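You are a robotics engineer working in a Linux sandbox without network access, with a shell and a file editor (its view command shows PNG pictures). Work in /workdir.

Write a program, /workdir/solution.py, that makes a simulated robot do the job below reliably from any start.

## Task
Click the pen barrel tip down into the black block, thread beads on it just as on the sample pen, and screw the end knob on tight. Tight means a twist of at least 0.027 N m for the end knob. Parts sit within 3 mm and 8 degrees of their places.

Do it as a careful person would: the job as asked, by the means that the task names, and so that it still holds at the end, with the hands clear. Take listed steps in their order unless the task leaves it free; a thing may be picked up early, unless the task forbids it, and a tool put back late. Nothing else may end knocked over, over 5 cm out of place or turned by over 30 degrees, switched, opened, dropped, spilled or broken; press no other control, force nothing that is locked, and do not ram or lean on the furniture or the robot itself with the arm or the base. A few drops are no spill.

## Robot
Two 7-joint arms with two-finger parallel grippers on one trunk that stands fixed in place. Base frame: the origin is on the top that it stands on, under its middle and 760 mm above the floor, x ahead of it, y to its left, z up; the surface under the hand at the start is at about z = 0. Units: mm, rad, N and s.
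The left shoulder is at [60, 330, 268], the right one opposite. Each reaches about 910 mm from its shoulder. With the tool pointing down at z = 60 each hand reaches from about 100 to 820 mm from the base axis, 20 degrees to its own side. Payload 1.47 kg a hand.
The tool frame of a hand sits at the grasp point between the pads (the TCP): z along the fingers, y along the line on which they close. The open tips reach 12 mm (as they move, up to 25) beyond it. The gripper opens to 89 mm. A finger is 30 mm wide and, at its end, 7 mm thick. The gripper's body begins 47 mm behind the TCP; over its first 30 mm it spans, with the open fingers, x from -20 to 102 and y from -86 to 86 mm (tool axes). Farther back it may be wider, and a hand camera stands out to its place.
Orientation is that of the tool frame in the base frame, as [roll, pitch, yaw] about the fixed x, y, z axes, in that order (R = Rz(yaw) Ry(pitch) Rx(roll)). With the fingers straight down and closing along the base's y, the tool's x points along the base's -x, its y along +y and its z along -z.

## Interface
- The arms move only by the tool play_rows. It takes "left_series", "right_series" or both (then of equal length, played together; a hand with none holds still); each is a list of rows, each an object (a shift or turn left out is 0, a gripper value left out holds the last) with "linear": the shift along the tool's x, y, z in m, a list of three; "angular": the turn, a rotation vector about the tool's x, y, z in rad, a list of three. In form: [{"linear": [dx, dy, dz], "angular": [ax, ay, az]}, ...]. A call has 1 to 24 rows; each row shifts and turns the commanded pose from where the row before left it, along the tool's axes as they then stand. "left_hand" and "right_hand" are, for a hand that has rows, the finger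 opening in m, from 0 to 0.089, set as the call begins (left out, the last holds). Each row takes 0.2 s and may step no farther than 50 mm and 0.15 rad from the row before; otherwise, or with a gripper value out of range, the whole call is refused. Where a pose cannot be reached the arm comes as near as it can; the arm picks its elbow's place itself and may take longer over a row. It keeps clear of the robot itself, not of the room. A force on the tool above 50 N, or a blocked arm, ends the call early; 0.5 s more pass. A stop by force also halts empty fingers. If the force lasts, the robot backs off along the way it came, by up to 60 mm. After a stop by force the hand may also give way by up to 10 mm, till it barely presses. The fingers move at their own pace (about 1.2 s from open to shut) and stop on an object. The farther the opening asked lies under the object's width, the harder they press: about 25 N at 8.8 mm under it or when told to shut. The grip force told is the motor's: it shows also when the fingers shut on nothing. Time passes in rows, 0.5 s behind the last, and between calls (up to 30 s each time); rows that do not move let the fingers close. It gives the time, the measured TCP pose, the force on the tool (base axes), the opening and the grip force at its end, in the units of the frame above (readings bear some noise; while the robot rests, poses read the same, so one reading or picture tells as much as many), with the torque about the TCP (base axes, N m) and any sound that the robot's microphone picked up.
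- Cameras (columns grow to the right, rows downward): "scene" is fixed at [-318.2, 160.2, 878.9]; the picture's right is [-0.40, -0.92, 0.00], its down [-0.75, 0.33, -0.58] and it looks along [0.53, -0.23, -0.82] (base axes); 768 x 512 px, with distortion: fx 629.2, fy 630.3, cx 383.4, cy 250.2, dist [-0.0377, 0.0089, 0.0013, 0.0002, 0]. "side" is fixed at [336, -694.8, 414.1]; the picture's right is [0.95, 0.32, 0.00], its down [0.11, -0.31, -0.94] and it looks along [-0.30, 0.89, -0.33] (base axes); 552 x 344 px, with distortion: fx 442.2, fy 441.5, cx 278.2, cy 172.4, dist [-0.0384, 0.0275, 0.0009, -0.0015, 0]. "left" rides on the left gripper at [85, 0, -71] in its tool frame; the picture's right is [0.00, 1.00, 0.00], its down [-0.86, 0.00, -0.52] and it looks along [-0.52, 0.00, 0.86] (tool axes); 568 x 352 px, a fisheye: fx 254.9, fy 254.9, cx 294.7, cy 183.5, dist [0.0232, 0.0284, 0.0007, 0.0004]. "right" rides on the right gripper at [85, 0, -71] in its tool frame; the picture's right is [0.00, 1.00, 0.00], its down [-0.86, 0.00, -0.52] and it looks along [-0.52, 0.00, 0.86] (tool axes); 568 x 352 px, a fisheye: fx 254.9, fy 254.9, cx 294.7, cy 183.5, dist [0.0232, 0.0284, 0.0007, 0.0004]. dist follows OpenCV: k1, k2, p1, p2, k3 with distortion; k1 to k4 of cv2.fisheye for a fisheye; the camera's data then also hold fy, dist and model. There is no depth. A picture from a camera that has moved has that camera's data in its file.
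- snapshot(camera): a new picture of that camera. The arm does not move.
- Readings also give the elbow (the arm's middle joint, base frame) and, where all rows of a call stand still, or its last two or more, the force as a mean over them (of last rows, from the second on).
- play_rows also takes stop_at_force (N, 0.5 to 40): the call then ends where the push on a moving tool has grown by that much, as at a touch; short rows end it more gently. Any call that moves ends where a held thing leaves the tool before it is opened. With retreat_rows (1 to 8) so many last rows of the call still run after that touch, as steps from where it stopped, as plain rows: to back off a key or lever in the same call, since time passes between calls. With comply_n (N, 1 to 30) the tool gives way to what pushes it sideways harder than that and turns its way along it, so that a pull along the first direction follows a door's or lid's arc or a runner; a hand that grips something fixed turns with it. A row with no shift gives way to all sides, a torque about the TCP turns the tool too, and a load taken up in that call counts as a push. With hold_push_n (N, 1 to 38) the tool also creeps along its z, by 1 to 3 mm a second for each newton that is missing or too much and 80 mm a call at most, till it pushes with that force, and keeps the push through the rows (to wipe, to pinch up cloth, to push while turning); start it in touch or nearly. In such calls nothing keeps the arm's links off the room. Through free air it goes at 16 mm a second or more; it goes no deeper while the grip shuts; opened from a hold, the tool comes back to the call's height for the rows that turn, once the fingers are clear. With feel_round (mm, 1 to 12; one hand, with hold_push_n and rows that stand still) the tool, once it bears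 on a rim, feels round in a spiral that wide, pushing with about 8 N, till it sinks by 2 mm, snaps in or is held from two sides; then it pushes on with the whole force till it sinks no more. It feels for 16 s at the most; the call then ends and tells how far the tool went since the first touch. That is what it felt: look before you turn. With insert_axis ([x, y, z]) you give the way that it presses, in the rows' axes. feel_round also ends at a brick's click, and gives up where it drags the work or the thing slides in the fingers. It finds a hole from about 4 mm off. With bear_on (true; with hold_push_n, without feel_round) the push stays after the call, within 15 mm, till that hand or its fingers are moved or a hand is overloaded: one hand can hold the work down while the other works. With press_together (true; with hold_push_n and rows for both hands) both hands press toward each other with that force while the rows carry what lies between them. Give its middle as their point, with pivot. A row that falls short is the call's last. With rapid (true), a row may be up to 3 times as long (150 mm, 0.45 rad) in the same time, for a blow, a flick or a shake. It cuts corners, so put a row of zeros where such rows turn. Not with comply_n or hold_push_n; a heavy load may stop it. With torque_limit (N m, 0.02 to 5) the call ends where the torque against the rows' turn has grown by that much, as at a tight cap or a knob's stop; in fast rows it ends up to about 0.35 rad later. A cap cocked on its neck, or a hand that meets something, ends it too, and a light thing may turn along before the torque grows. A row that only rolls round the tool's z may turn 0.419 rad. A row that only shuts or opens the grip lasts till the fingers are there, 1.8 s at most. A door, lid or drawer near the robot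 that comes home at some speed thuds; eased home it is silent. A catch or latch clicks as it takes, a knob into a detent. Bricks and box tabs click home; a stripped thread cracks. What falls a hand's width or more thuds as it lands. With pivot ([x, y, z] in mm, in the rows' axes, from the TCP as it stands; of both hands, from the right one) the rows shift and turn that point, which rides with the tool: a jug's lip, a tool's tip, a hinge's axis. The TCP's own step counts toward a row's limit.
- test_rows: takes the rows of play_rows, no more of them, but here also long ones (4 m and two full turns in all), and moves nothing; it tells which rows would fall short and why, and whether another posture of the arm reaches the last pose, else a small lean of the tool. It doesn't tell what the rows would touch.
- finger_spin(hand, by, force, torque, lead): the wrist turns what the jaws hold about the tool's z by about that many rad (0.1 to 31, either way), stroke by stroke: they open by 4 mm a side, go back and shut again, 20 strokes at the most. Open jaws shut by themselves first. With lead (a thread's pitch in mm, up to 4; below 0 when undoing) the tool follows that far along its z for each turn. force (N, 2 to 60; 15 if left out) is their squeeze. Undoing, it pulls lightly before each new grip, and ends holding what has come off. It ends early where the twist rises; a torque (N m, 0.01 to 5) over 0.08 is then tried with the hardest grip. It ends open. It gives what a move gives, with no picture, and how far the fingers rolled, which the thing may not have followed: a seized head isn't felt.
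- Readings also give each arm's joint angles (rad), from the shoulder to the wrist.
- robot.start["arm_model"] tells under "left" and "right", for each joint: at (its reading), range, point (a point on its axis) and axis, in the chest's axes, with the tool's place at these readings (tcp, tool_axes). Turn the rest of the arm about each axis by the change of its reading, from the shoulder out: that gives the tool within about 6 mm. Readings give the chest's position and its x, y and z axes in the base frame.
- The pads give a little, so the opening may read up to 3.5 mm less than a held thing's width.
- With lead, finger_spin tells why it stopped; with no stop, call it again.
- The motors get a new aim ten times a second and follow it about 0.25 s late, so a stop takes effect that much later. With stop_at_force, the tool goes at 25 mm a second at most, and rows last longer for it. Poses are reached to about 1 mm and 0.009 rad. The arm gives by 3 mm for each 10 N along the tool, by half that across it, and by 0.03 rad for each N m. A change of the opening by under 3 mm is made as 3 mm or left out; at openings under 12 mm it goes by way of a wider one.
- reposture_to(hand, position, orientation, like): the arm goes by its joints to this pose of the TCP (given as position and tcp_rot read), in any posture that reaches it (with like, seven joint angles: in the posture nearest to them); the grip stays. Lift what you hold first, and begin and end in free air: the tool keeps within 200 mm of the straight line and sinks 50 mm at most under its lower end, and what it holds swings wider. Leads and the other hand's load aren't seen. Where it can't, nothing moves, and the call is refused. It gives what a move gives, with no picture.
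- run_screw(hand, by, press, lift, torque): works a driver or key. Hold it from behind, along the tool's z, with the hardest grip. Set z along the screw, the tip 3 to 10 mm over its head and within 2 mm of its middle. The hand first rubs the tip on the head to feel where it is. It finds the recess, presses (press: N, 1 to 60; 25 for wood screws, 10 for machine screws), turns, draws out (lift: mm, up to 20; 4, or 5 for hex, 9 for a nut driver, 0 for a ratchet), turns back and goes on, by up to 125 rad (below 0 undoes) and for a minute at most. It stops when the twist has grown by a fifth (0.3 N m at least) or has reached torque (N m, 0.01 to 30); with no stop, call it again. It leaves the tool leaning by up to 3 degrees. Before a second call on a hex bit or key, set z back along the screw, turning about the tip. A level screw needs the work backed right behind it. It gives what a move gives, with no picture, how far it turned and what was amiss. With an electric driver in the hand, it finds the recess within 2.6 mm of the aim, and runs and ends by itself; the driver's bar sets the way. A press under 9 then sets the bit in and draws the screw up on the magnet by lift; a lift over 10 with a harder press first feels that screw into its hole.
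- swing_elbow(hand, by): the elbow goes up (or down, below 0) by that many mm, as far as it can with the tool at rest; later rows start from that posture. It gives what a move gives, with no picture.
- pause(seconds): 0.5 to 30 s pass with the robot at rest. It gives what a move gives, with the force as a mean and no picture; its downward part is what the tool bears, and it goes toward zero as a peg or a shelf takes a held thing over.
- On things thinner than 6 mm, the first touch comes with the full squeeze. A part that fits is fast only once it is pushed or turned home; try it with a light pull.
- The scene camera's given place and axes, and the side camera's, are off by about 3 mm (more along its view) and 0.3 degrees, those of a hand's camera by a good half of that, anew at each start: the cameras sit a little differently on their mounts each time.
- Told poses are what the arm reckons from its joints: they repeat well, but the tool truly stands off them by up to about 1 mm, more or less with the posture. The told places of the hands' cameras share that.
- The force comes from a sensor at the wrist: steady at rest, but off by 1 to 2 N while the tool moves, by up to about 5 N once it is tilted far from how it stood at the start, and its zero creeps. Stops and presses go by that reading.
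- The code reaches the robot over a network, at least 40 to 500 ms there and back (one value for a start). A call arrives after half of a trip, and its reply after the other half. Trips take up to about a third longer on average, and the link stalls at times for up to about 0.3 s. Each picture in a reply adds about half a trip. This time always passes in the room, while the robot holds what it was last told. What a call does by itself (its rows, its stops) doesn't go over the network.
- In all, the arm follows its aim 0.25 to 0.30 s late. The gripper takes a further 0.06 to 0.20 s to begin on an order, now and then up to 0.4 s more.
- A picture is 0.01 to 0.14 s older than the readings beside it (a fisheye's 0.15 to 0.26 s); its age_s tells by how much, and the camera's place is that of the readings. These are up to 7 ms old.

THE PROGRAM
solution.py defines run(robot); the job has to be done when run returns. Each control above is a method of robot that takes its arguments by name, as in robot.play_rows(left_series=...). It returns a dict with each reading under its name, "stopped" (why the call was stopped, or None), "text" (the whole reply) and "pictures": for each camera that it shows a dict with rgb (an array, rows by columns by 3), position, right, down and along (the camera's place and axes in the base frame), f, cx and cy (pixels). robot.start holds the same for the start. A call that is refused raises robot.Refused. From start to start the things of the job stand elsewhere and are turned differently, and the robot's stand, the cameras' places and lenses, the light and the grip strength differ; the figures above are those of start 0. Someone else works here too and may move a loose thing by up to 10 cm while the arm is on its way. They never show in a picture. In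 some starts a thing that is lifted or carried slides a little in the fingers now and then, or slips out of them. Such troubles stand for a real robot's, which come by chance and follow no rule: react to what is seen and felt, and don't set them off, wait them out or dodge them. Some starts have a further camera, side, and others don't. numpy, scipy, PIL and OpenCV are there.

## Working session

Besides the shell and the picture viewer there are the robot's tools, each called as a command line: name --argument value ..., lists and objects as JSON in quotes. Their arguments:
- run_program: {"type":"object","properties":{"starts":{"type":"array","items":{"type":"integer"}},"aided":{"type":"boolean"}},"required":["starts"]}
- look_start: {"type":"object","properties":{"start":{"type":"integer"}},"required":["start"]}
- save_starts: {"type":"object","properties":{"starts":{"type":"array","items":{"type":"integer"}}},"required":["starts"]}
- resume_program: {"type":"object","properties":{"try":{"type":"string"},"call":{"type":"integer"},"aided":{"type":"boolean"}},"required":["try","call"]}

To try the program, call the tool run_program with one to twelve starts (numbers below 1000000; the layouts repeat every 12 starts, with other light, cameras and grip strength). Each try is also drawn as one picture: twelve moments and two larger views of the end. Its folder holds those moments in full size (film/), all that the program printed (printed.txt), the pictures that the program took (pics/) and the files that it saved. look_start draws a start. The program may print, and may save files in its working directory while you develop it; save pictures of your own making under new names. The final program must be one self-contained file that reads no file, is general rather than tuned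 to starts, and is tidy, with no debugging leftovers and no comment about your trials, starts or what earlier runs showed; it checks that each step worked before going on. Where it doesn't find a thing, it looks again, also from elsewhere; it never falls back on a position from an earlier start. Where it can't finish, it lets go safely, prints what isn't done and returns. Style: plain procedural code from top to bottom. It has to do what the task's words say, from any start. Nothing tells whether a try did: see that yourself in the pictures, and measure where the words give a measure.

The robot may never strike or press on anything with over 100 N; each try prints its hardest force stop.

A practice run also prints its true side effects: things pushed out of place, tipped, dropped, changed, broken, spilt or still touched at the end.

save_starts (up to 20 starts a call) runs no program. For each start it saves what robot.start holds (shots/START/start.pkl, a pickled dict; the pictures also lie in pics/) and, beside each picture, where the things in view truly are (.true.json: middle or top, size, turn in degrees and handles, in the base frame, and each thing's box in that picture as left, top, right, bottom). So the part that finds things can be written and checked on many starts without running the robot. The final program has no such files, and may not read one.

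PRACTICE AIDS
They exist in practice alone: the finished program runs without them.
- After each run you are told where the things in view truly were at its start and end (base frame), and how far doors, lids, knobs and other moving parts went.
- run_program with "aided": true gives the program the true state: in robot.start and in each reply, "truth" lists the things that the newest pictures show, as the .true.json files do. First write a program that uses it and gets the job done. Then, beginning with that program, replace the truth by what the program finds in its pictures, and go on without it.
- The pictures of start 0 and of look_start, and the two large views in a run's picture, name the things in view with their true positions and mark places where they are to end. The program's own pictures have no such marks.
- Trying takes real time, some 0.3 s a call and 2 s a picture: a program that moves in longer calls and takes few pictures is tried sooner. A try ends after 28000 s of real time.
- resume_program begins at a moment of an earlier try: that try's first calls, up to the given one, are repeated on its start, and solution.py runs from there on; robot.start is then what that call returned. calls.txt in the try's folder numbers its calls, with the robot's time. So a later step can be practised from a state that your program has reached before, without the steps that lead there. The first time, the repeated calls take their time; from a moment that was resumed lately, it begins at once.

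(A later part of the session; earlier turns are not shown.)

View /tmp/chk_52011.png

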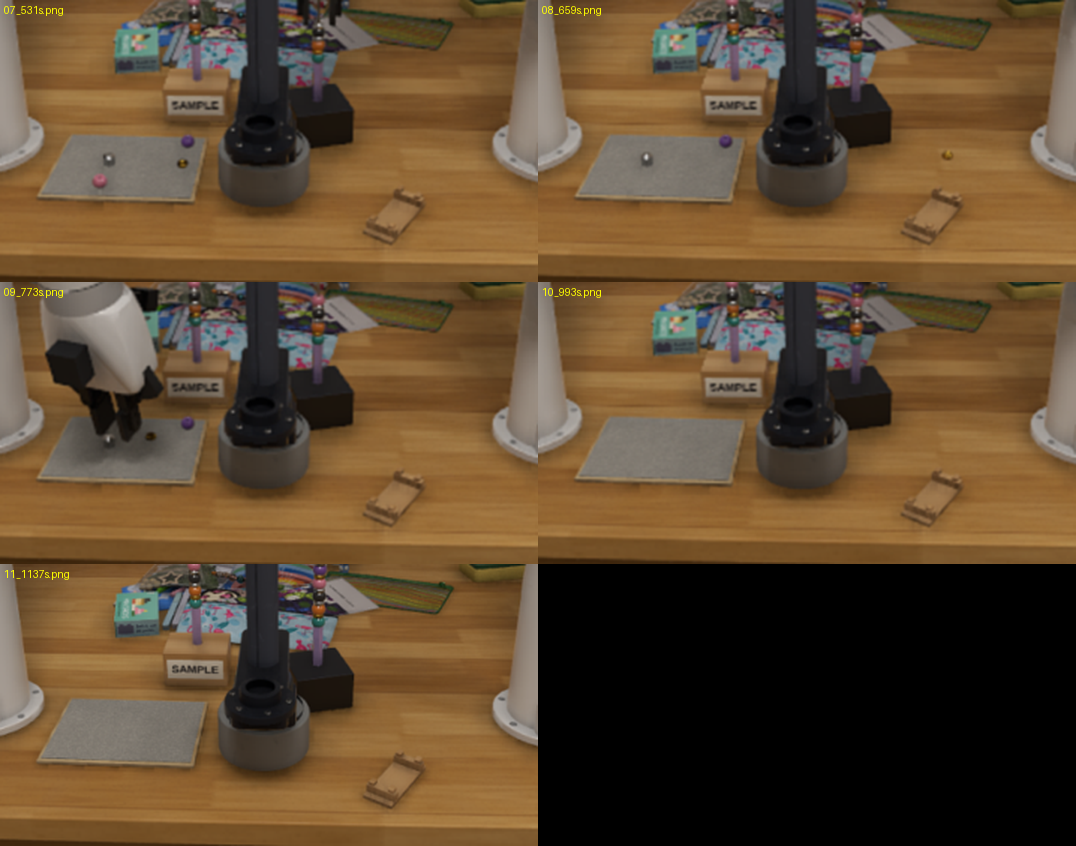

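View /tmp/chk_52011b.png

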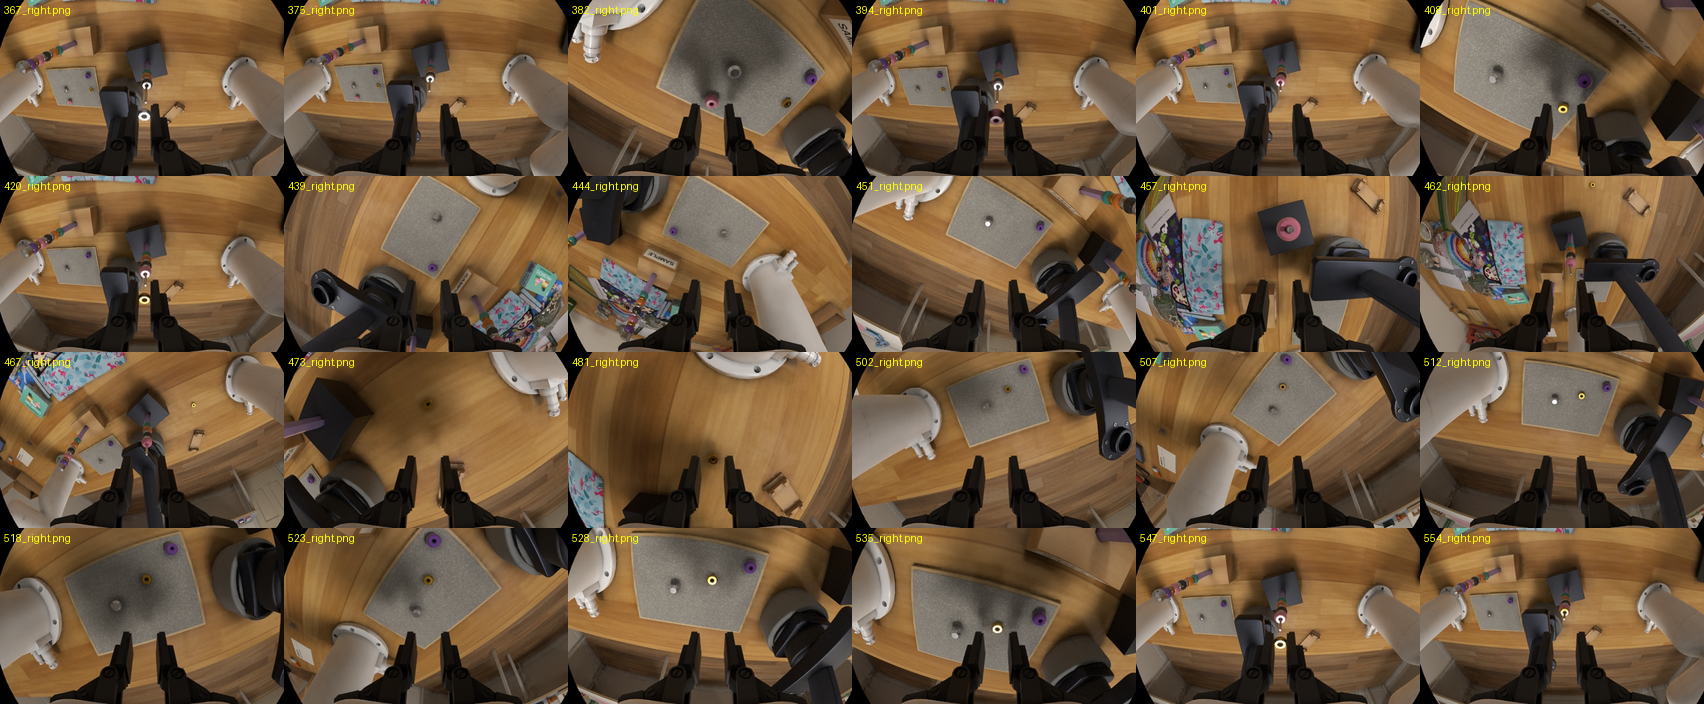

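```bash
cd /workdir && python3 - <<'E'
from PIL import Image, ImageDraw
import glob
for s in range(52000,52012):
    fs=sorted(glob.glob(f'runs/045_start{s}/pics/*.png'))
    print(s,len(fs))
    fs=[f for f in fs if not f.split('/')[-1].startswith('000')]
    n=8;w,h=240,149
    o=Image.new('RGB',(w*n,h*((len(fs)+n-1)//n)))
    for k,f in enumerate(fs):
        c=Image.open(f).convert('RGB').resize((w,h),Image.LANCZOS)
        ImageDraw.Draw(c).text((4,4),f.split('/')[-1][:-4],fill='yellow')
        o.paste(c,((k%n)*w,(k//n)*h))
    o.save(f'/tmp/sheet_{s}.png')
E
```

```text
52000 54
52001 58
52002 77
52003 54
52004 54
52005 56
52006 54
52007 54
52008 69
52009 62
52010 67
52011 70
```

View /tmp/sheet_52009.png

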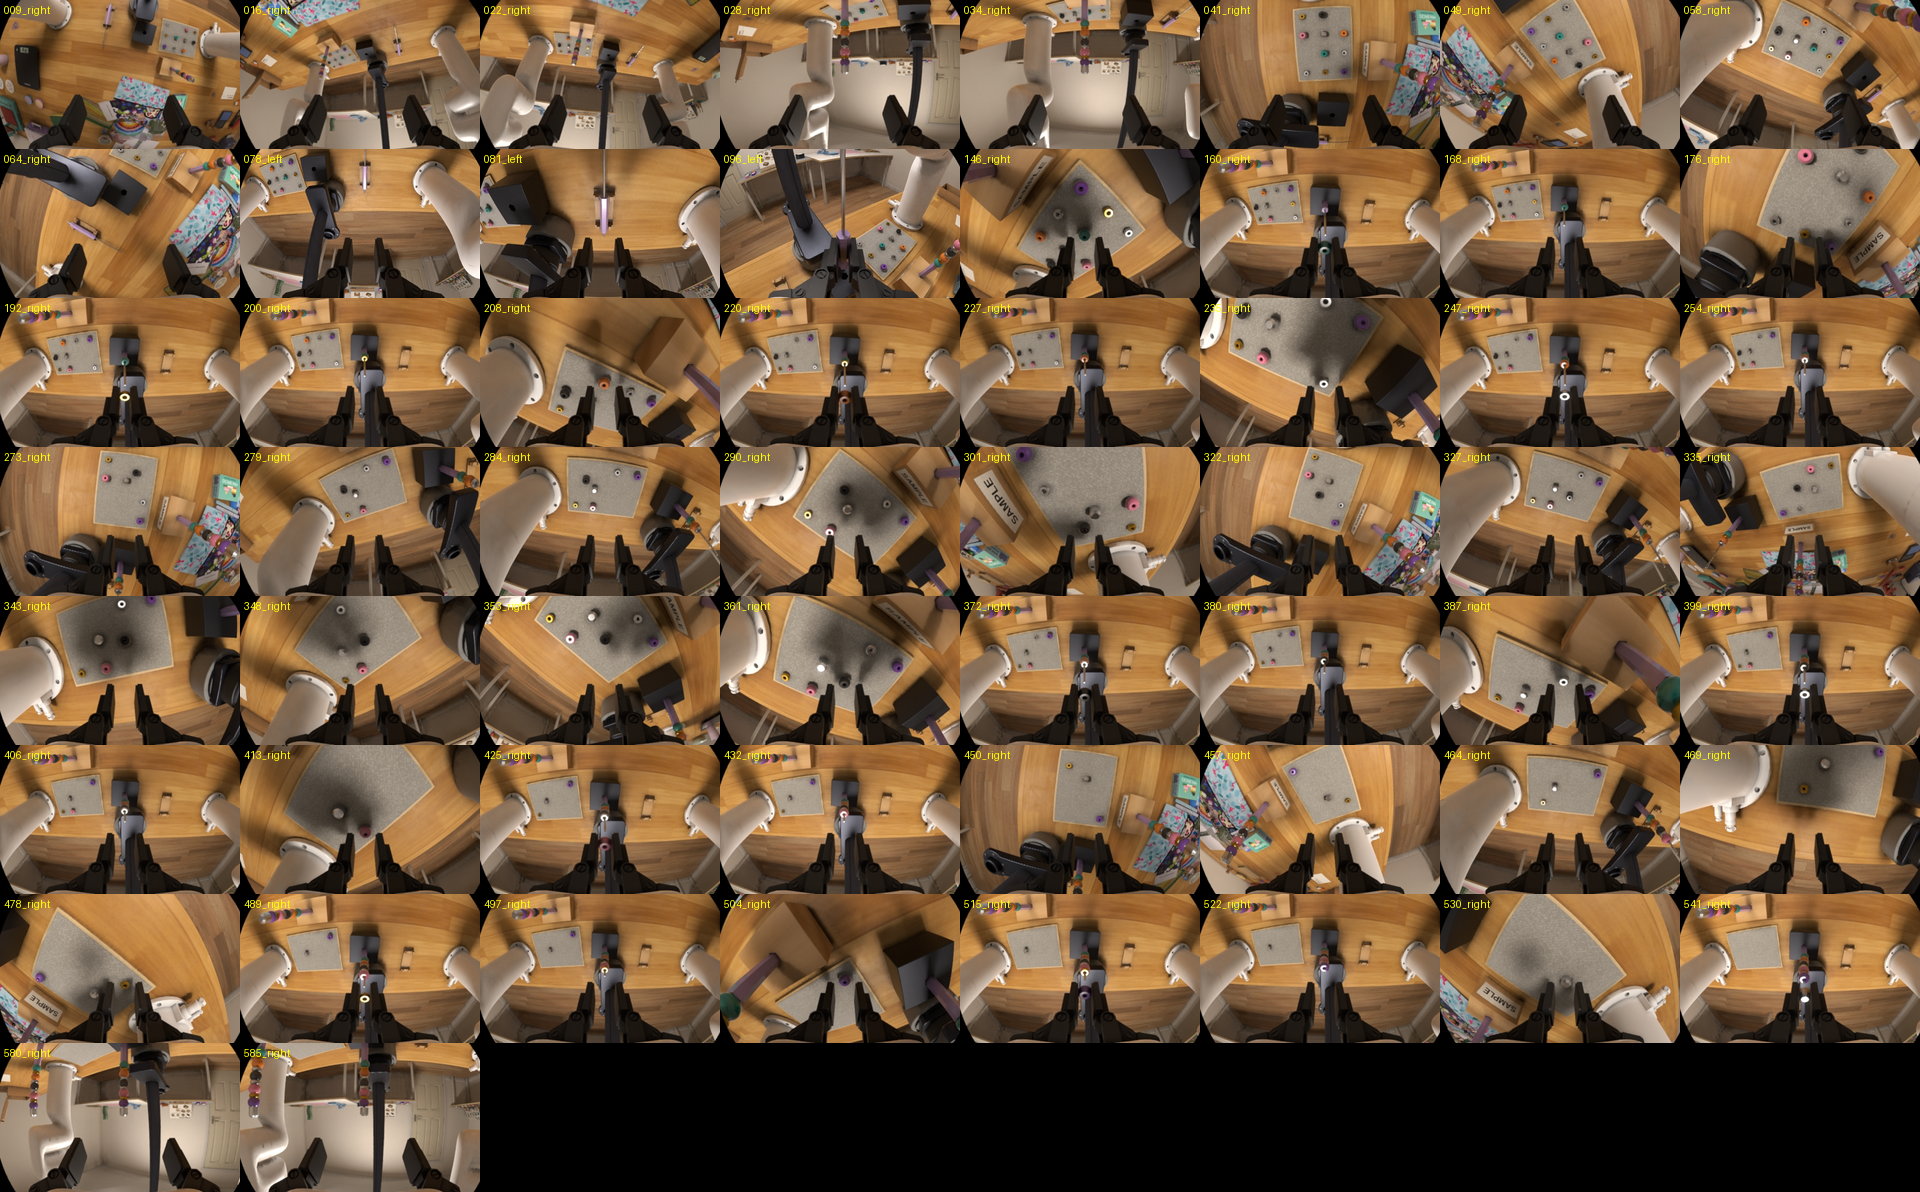

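View /tmp/sheet_52010.png

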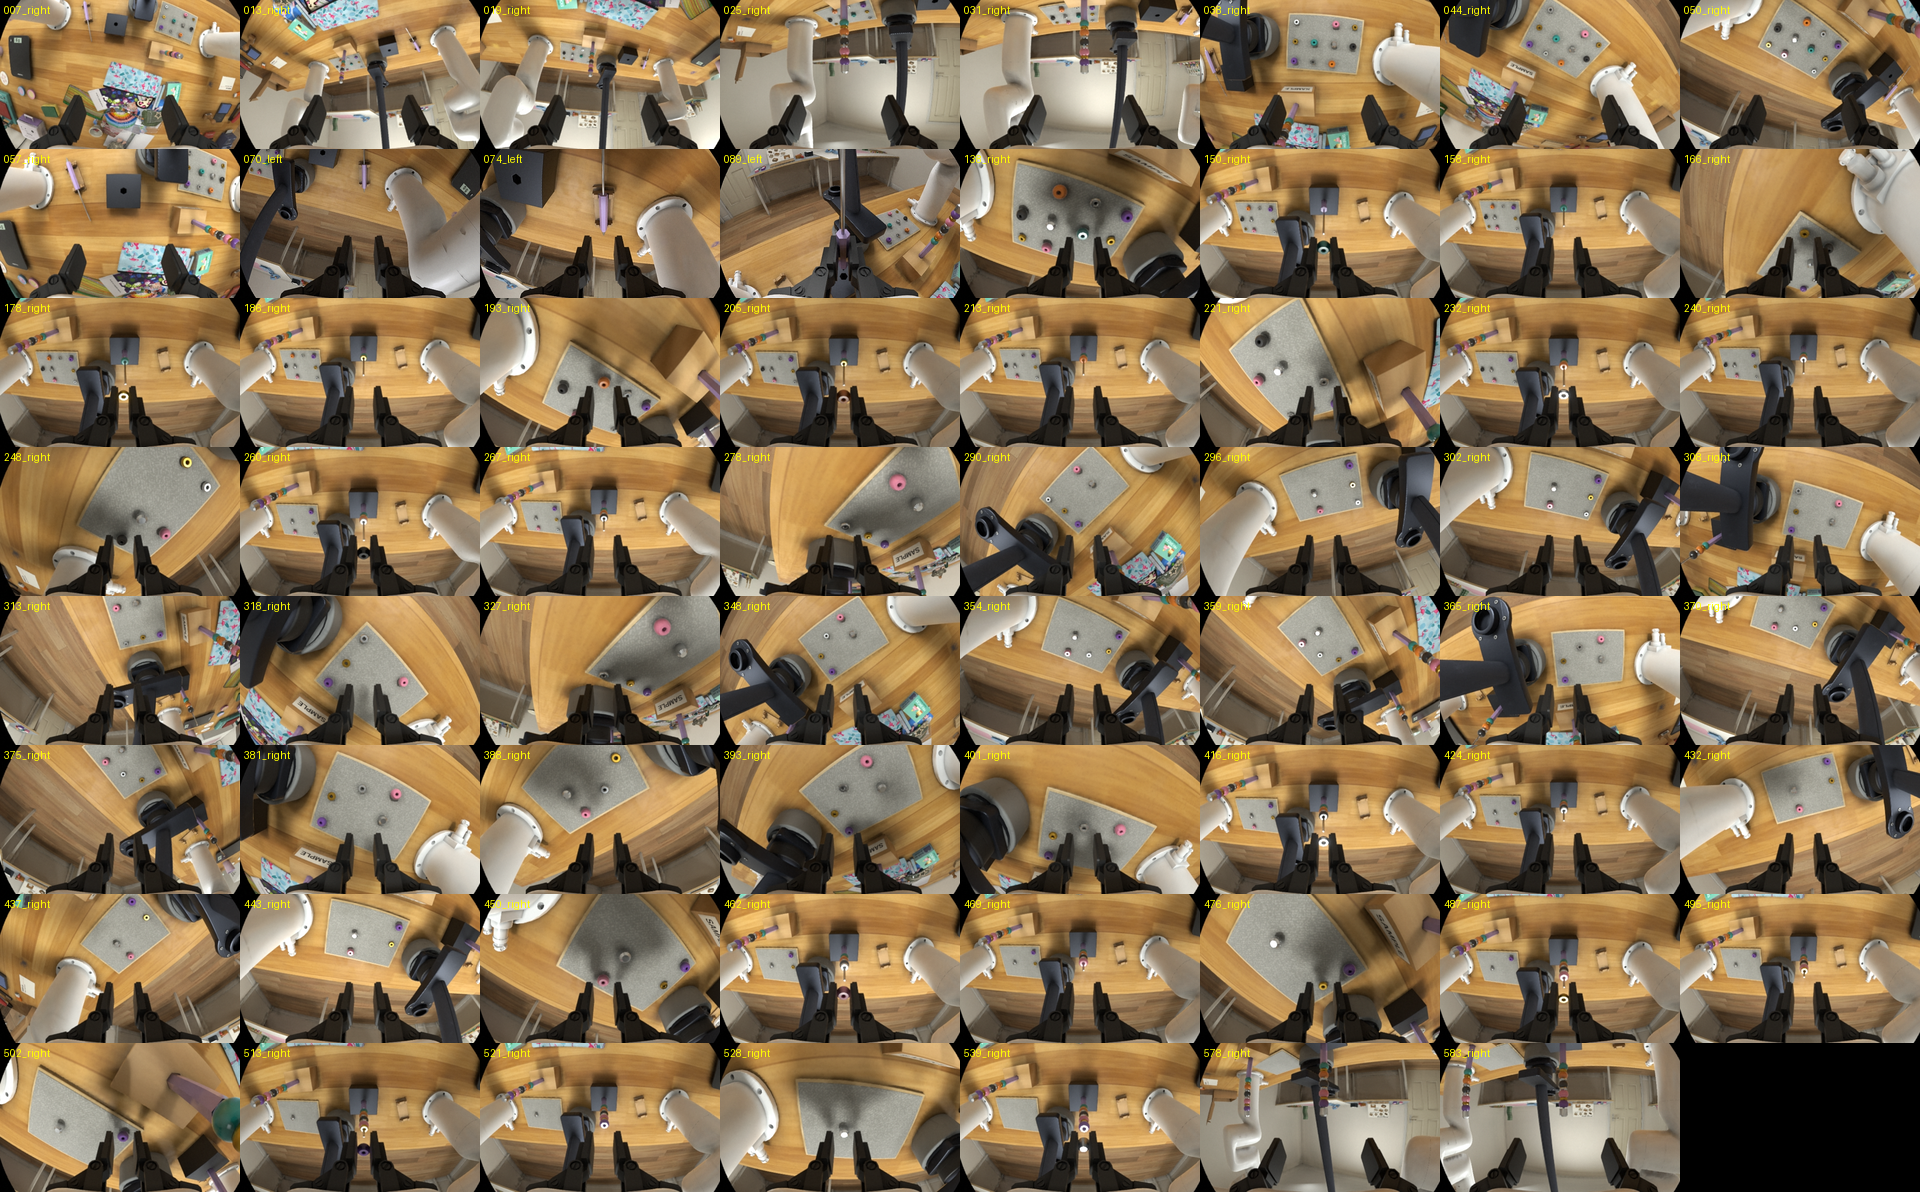

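View /tmp/sheet_52002.png

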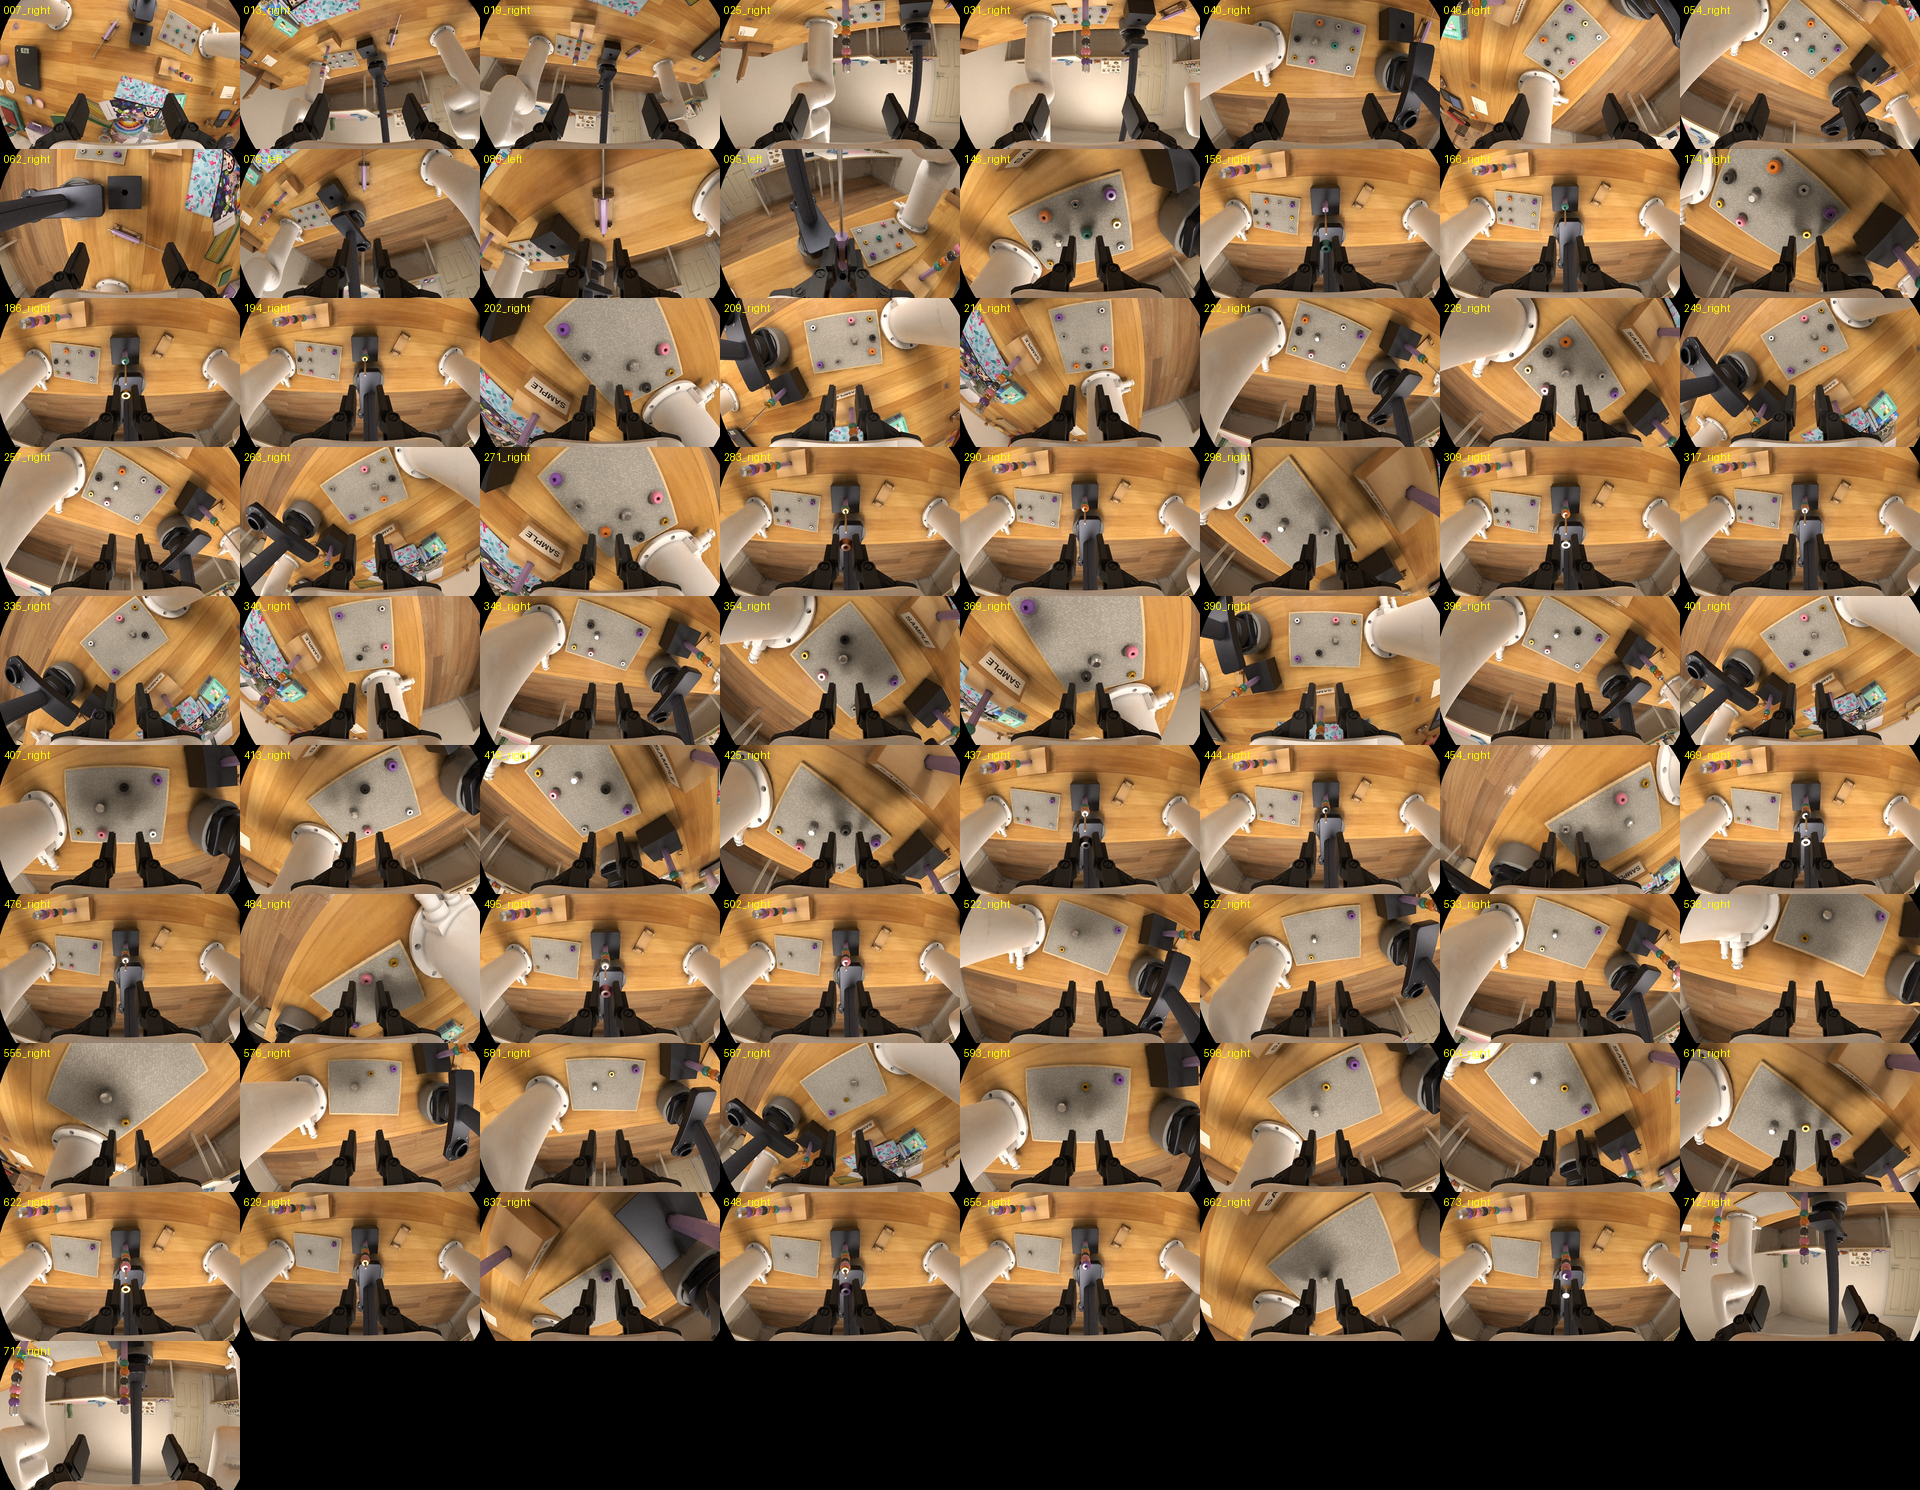

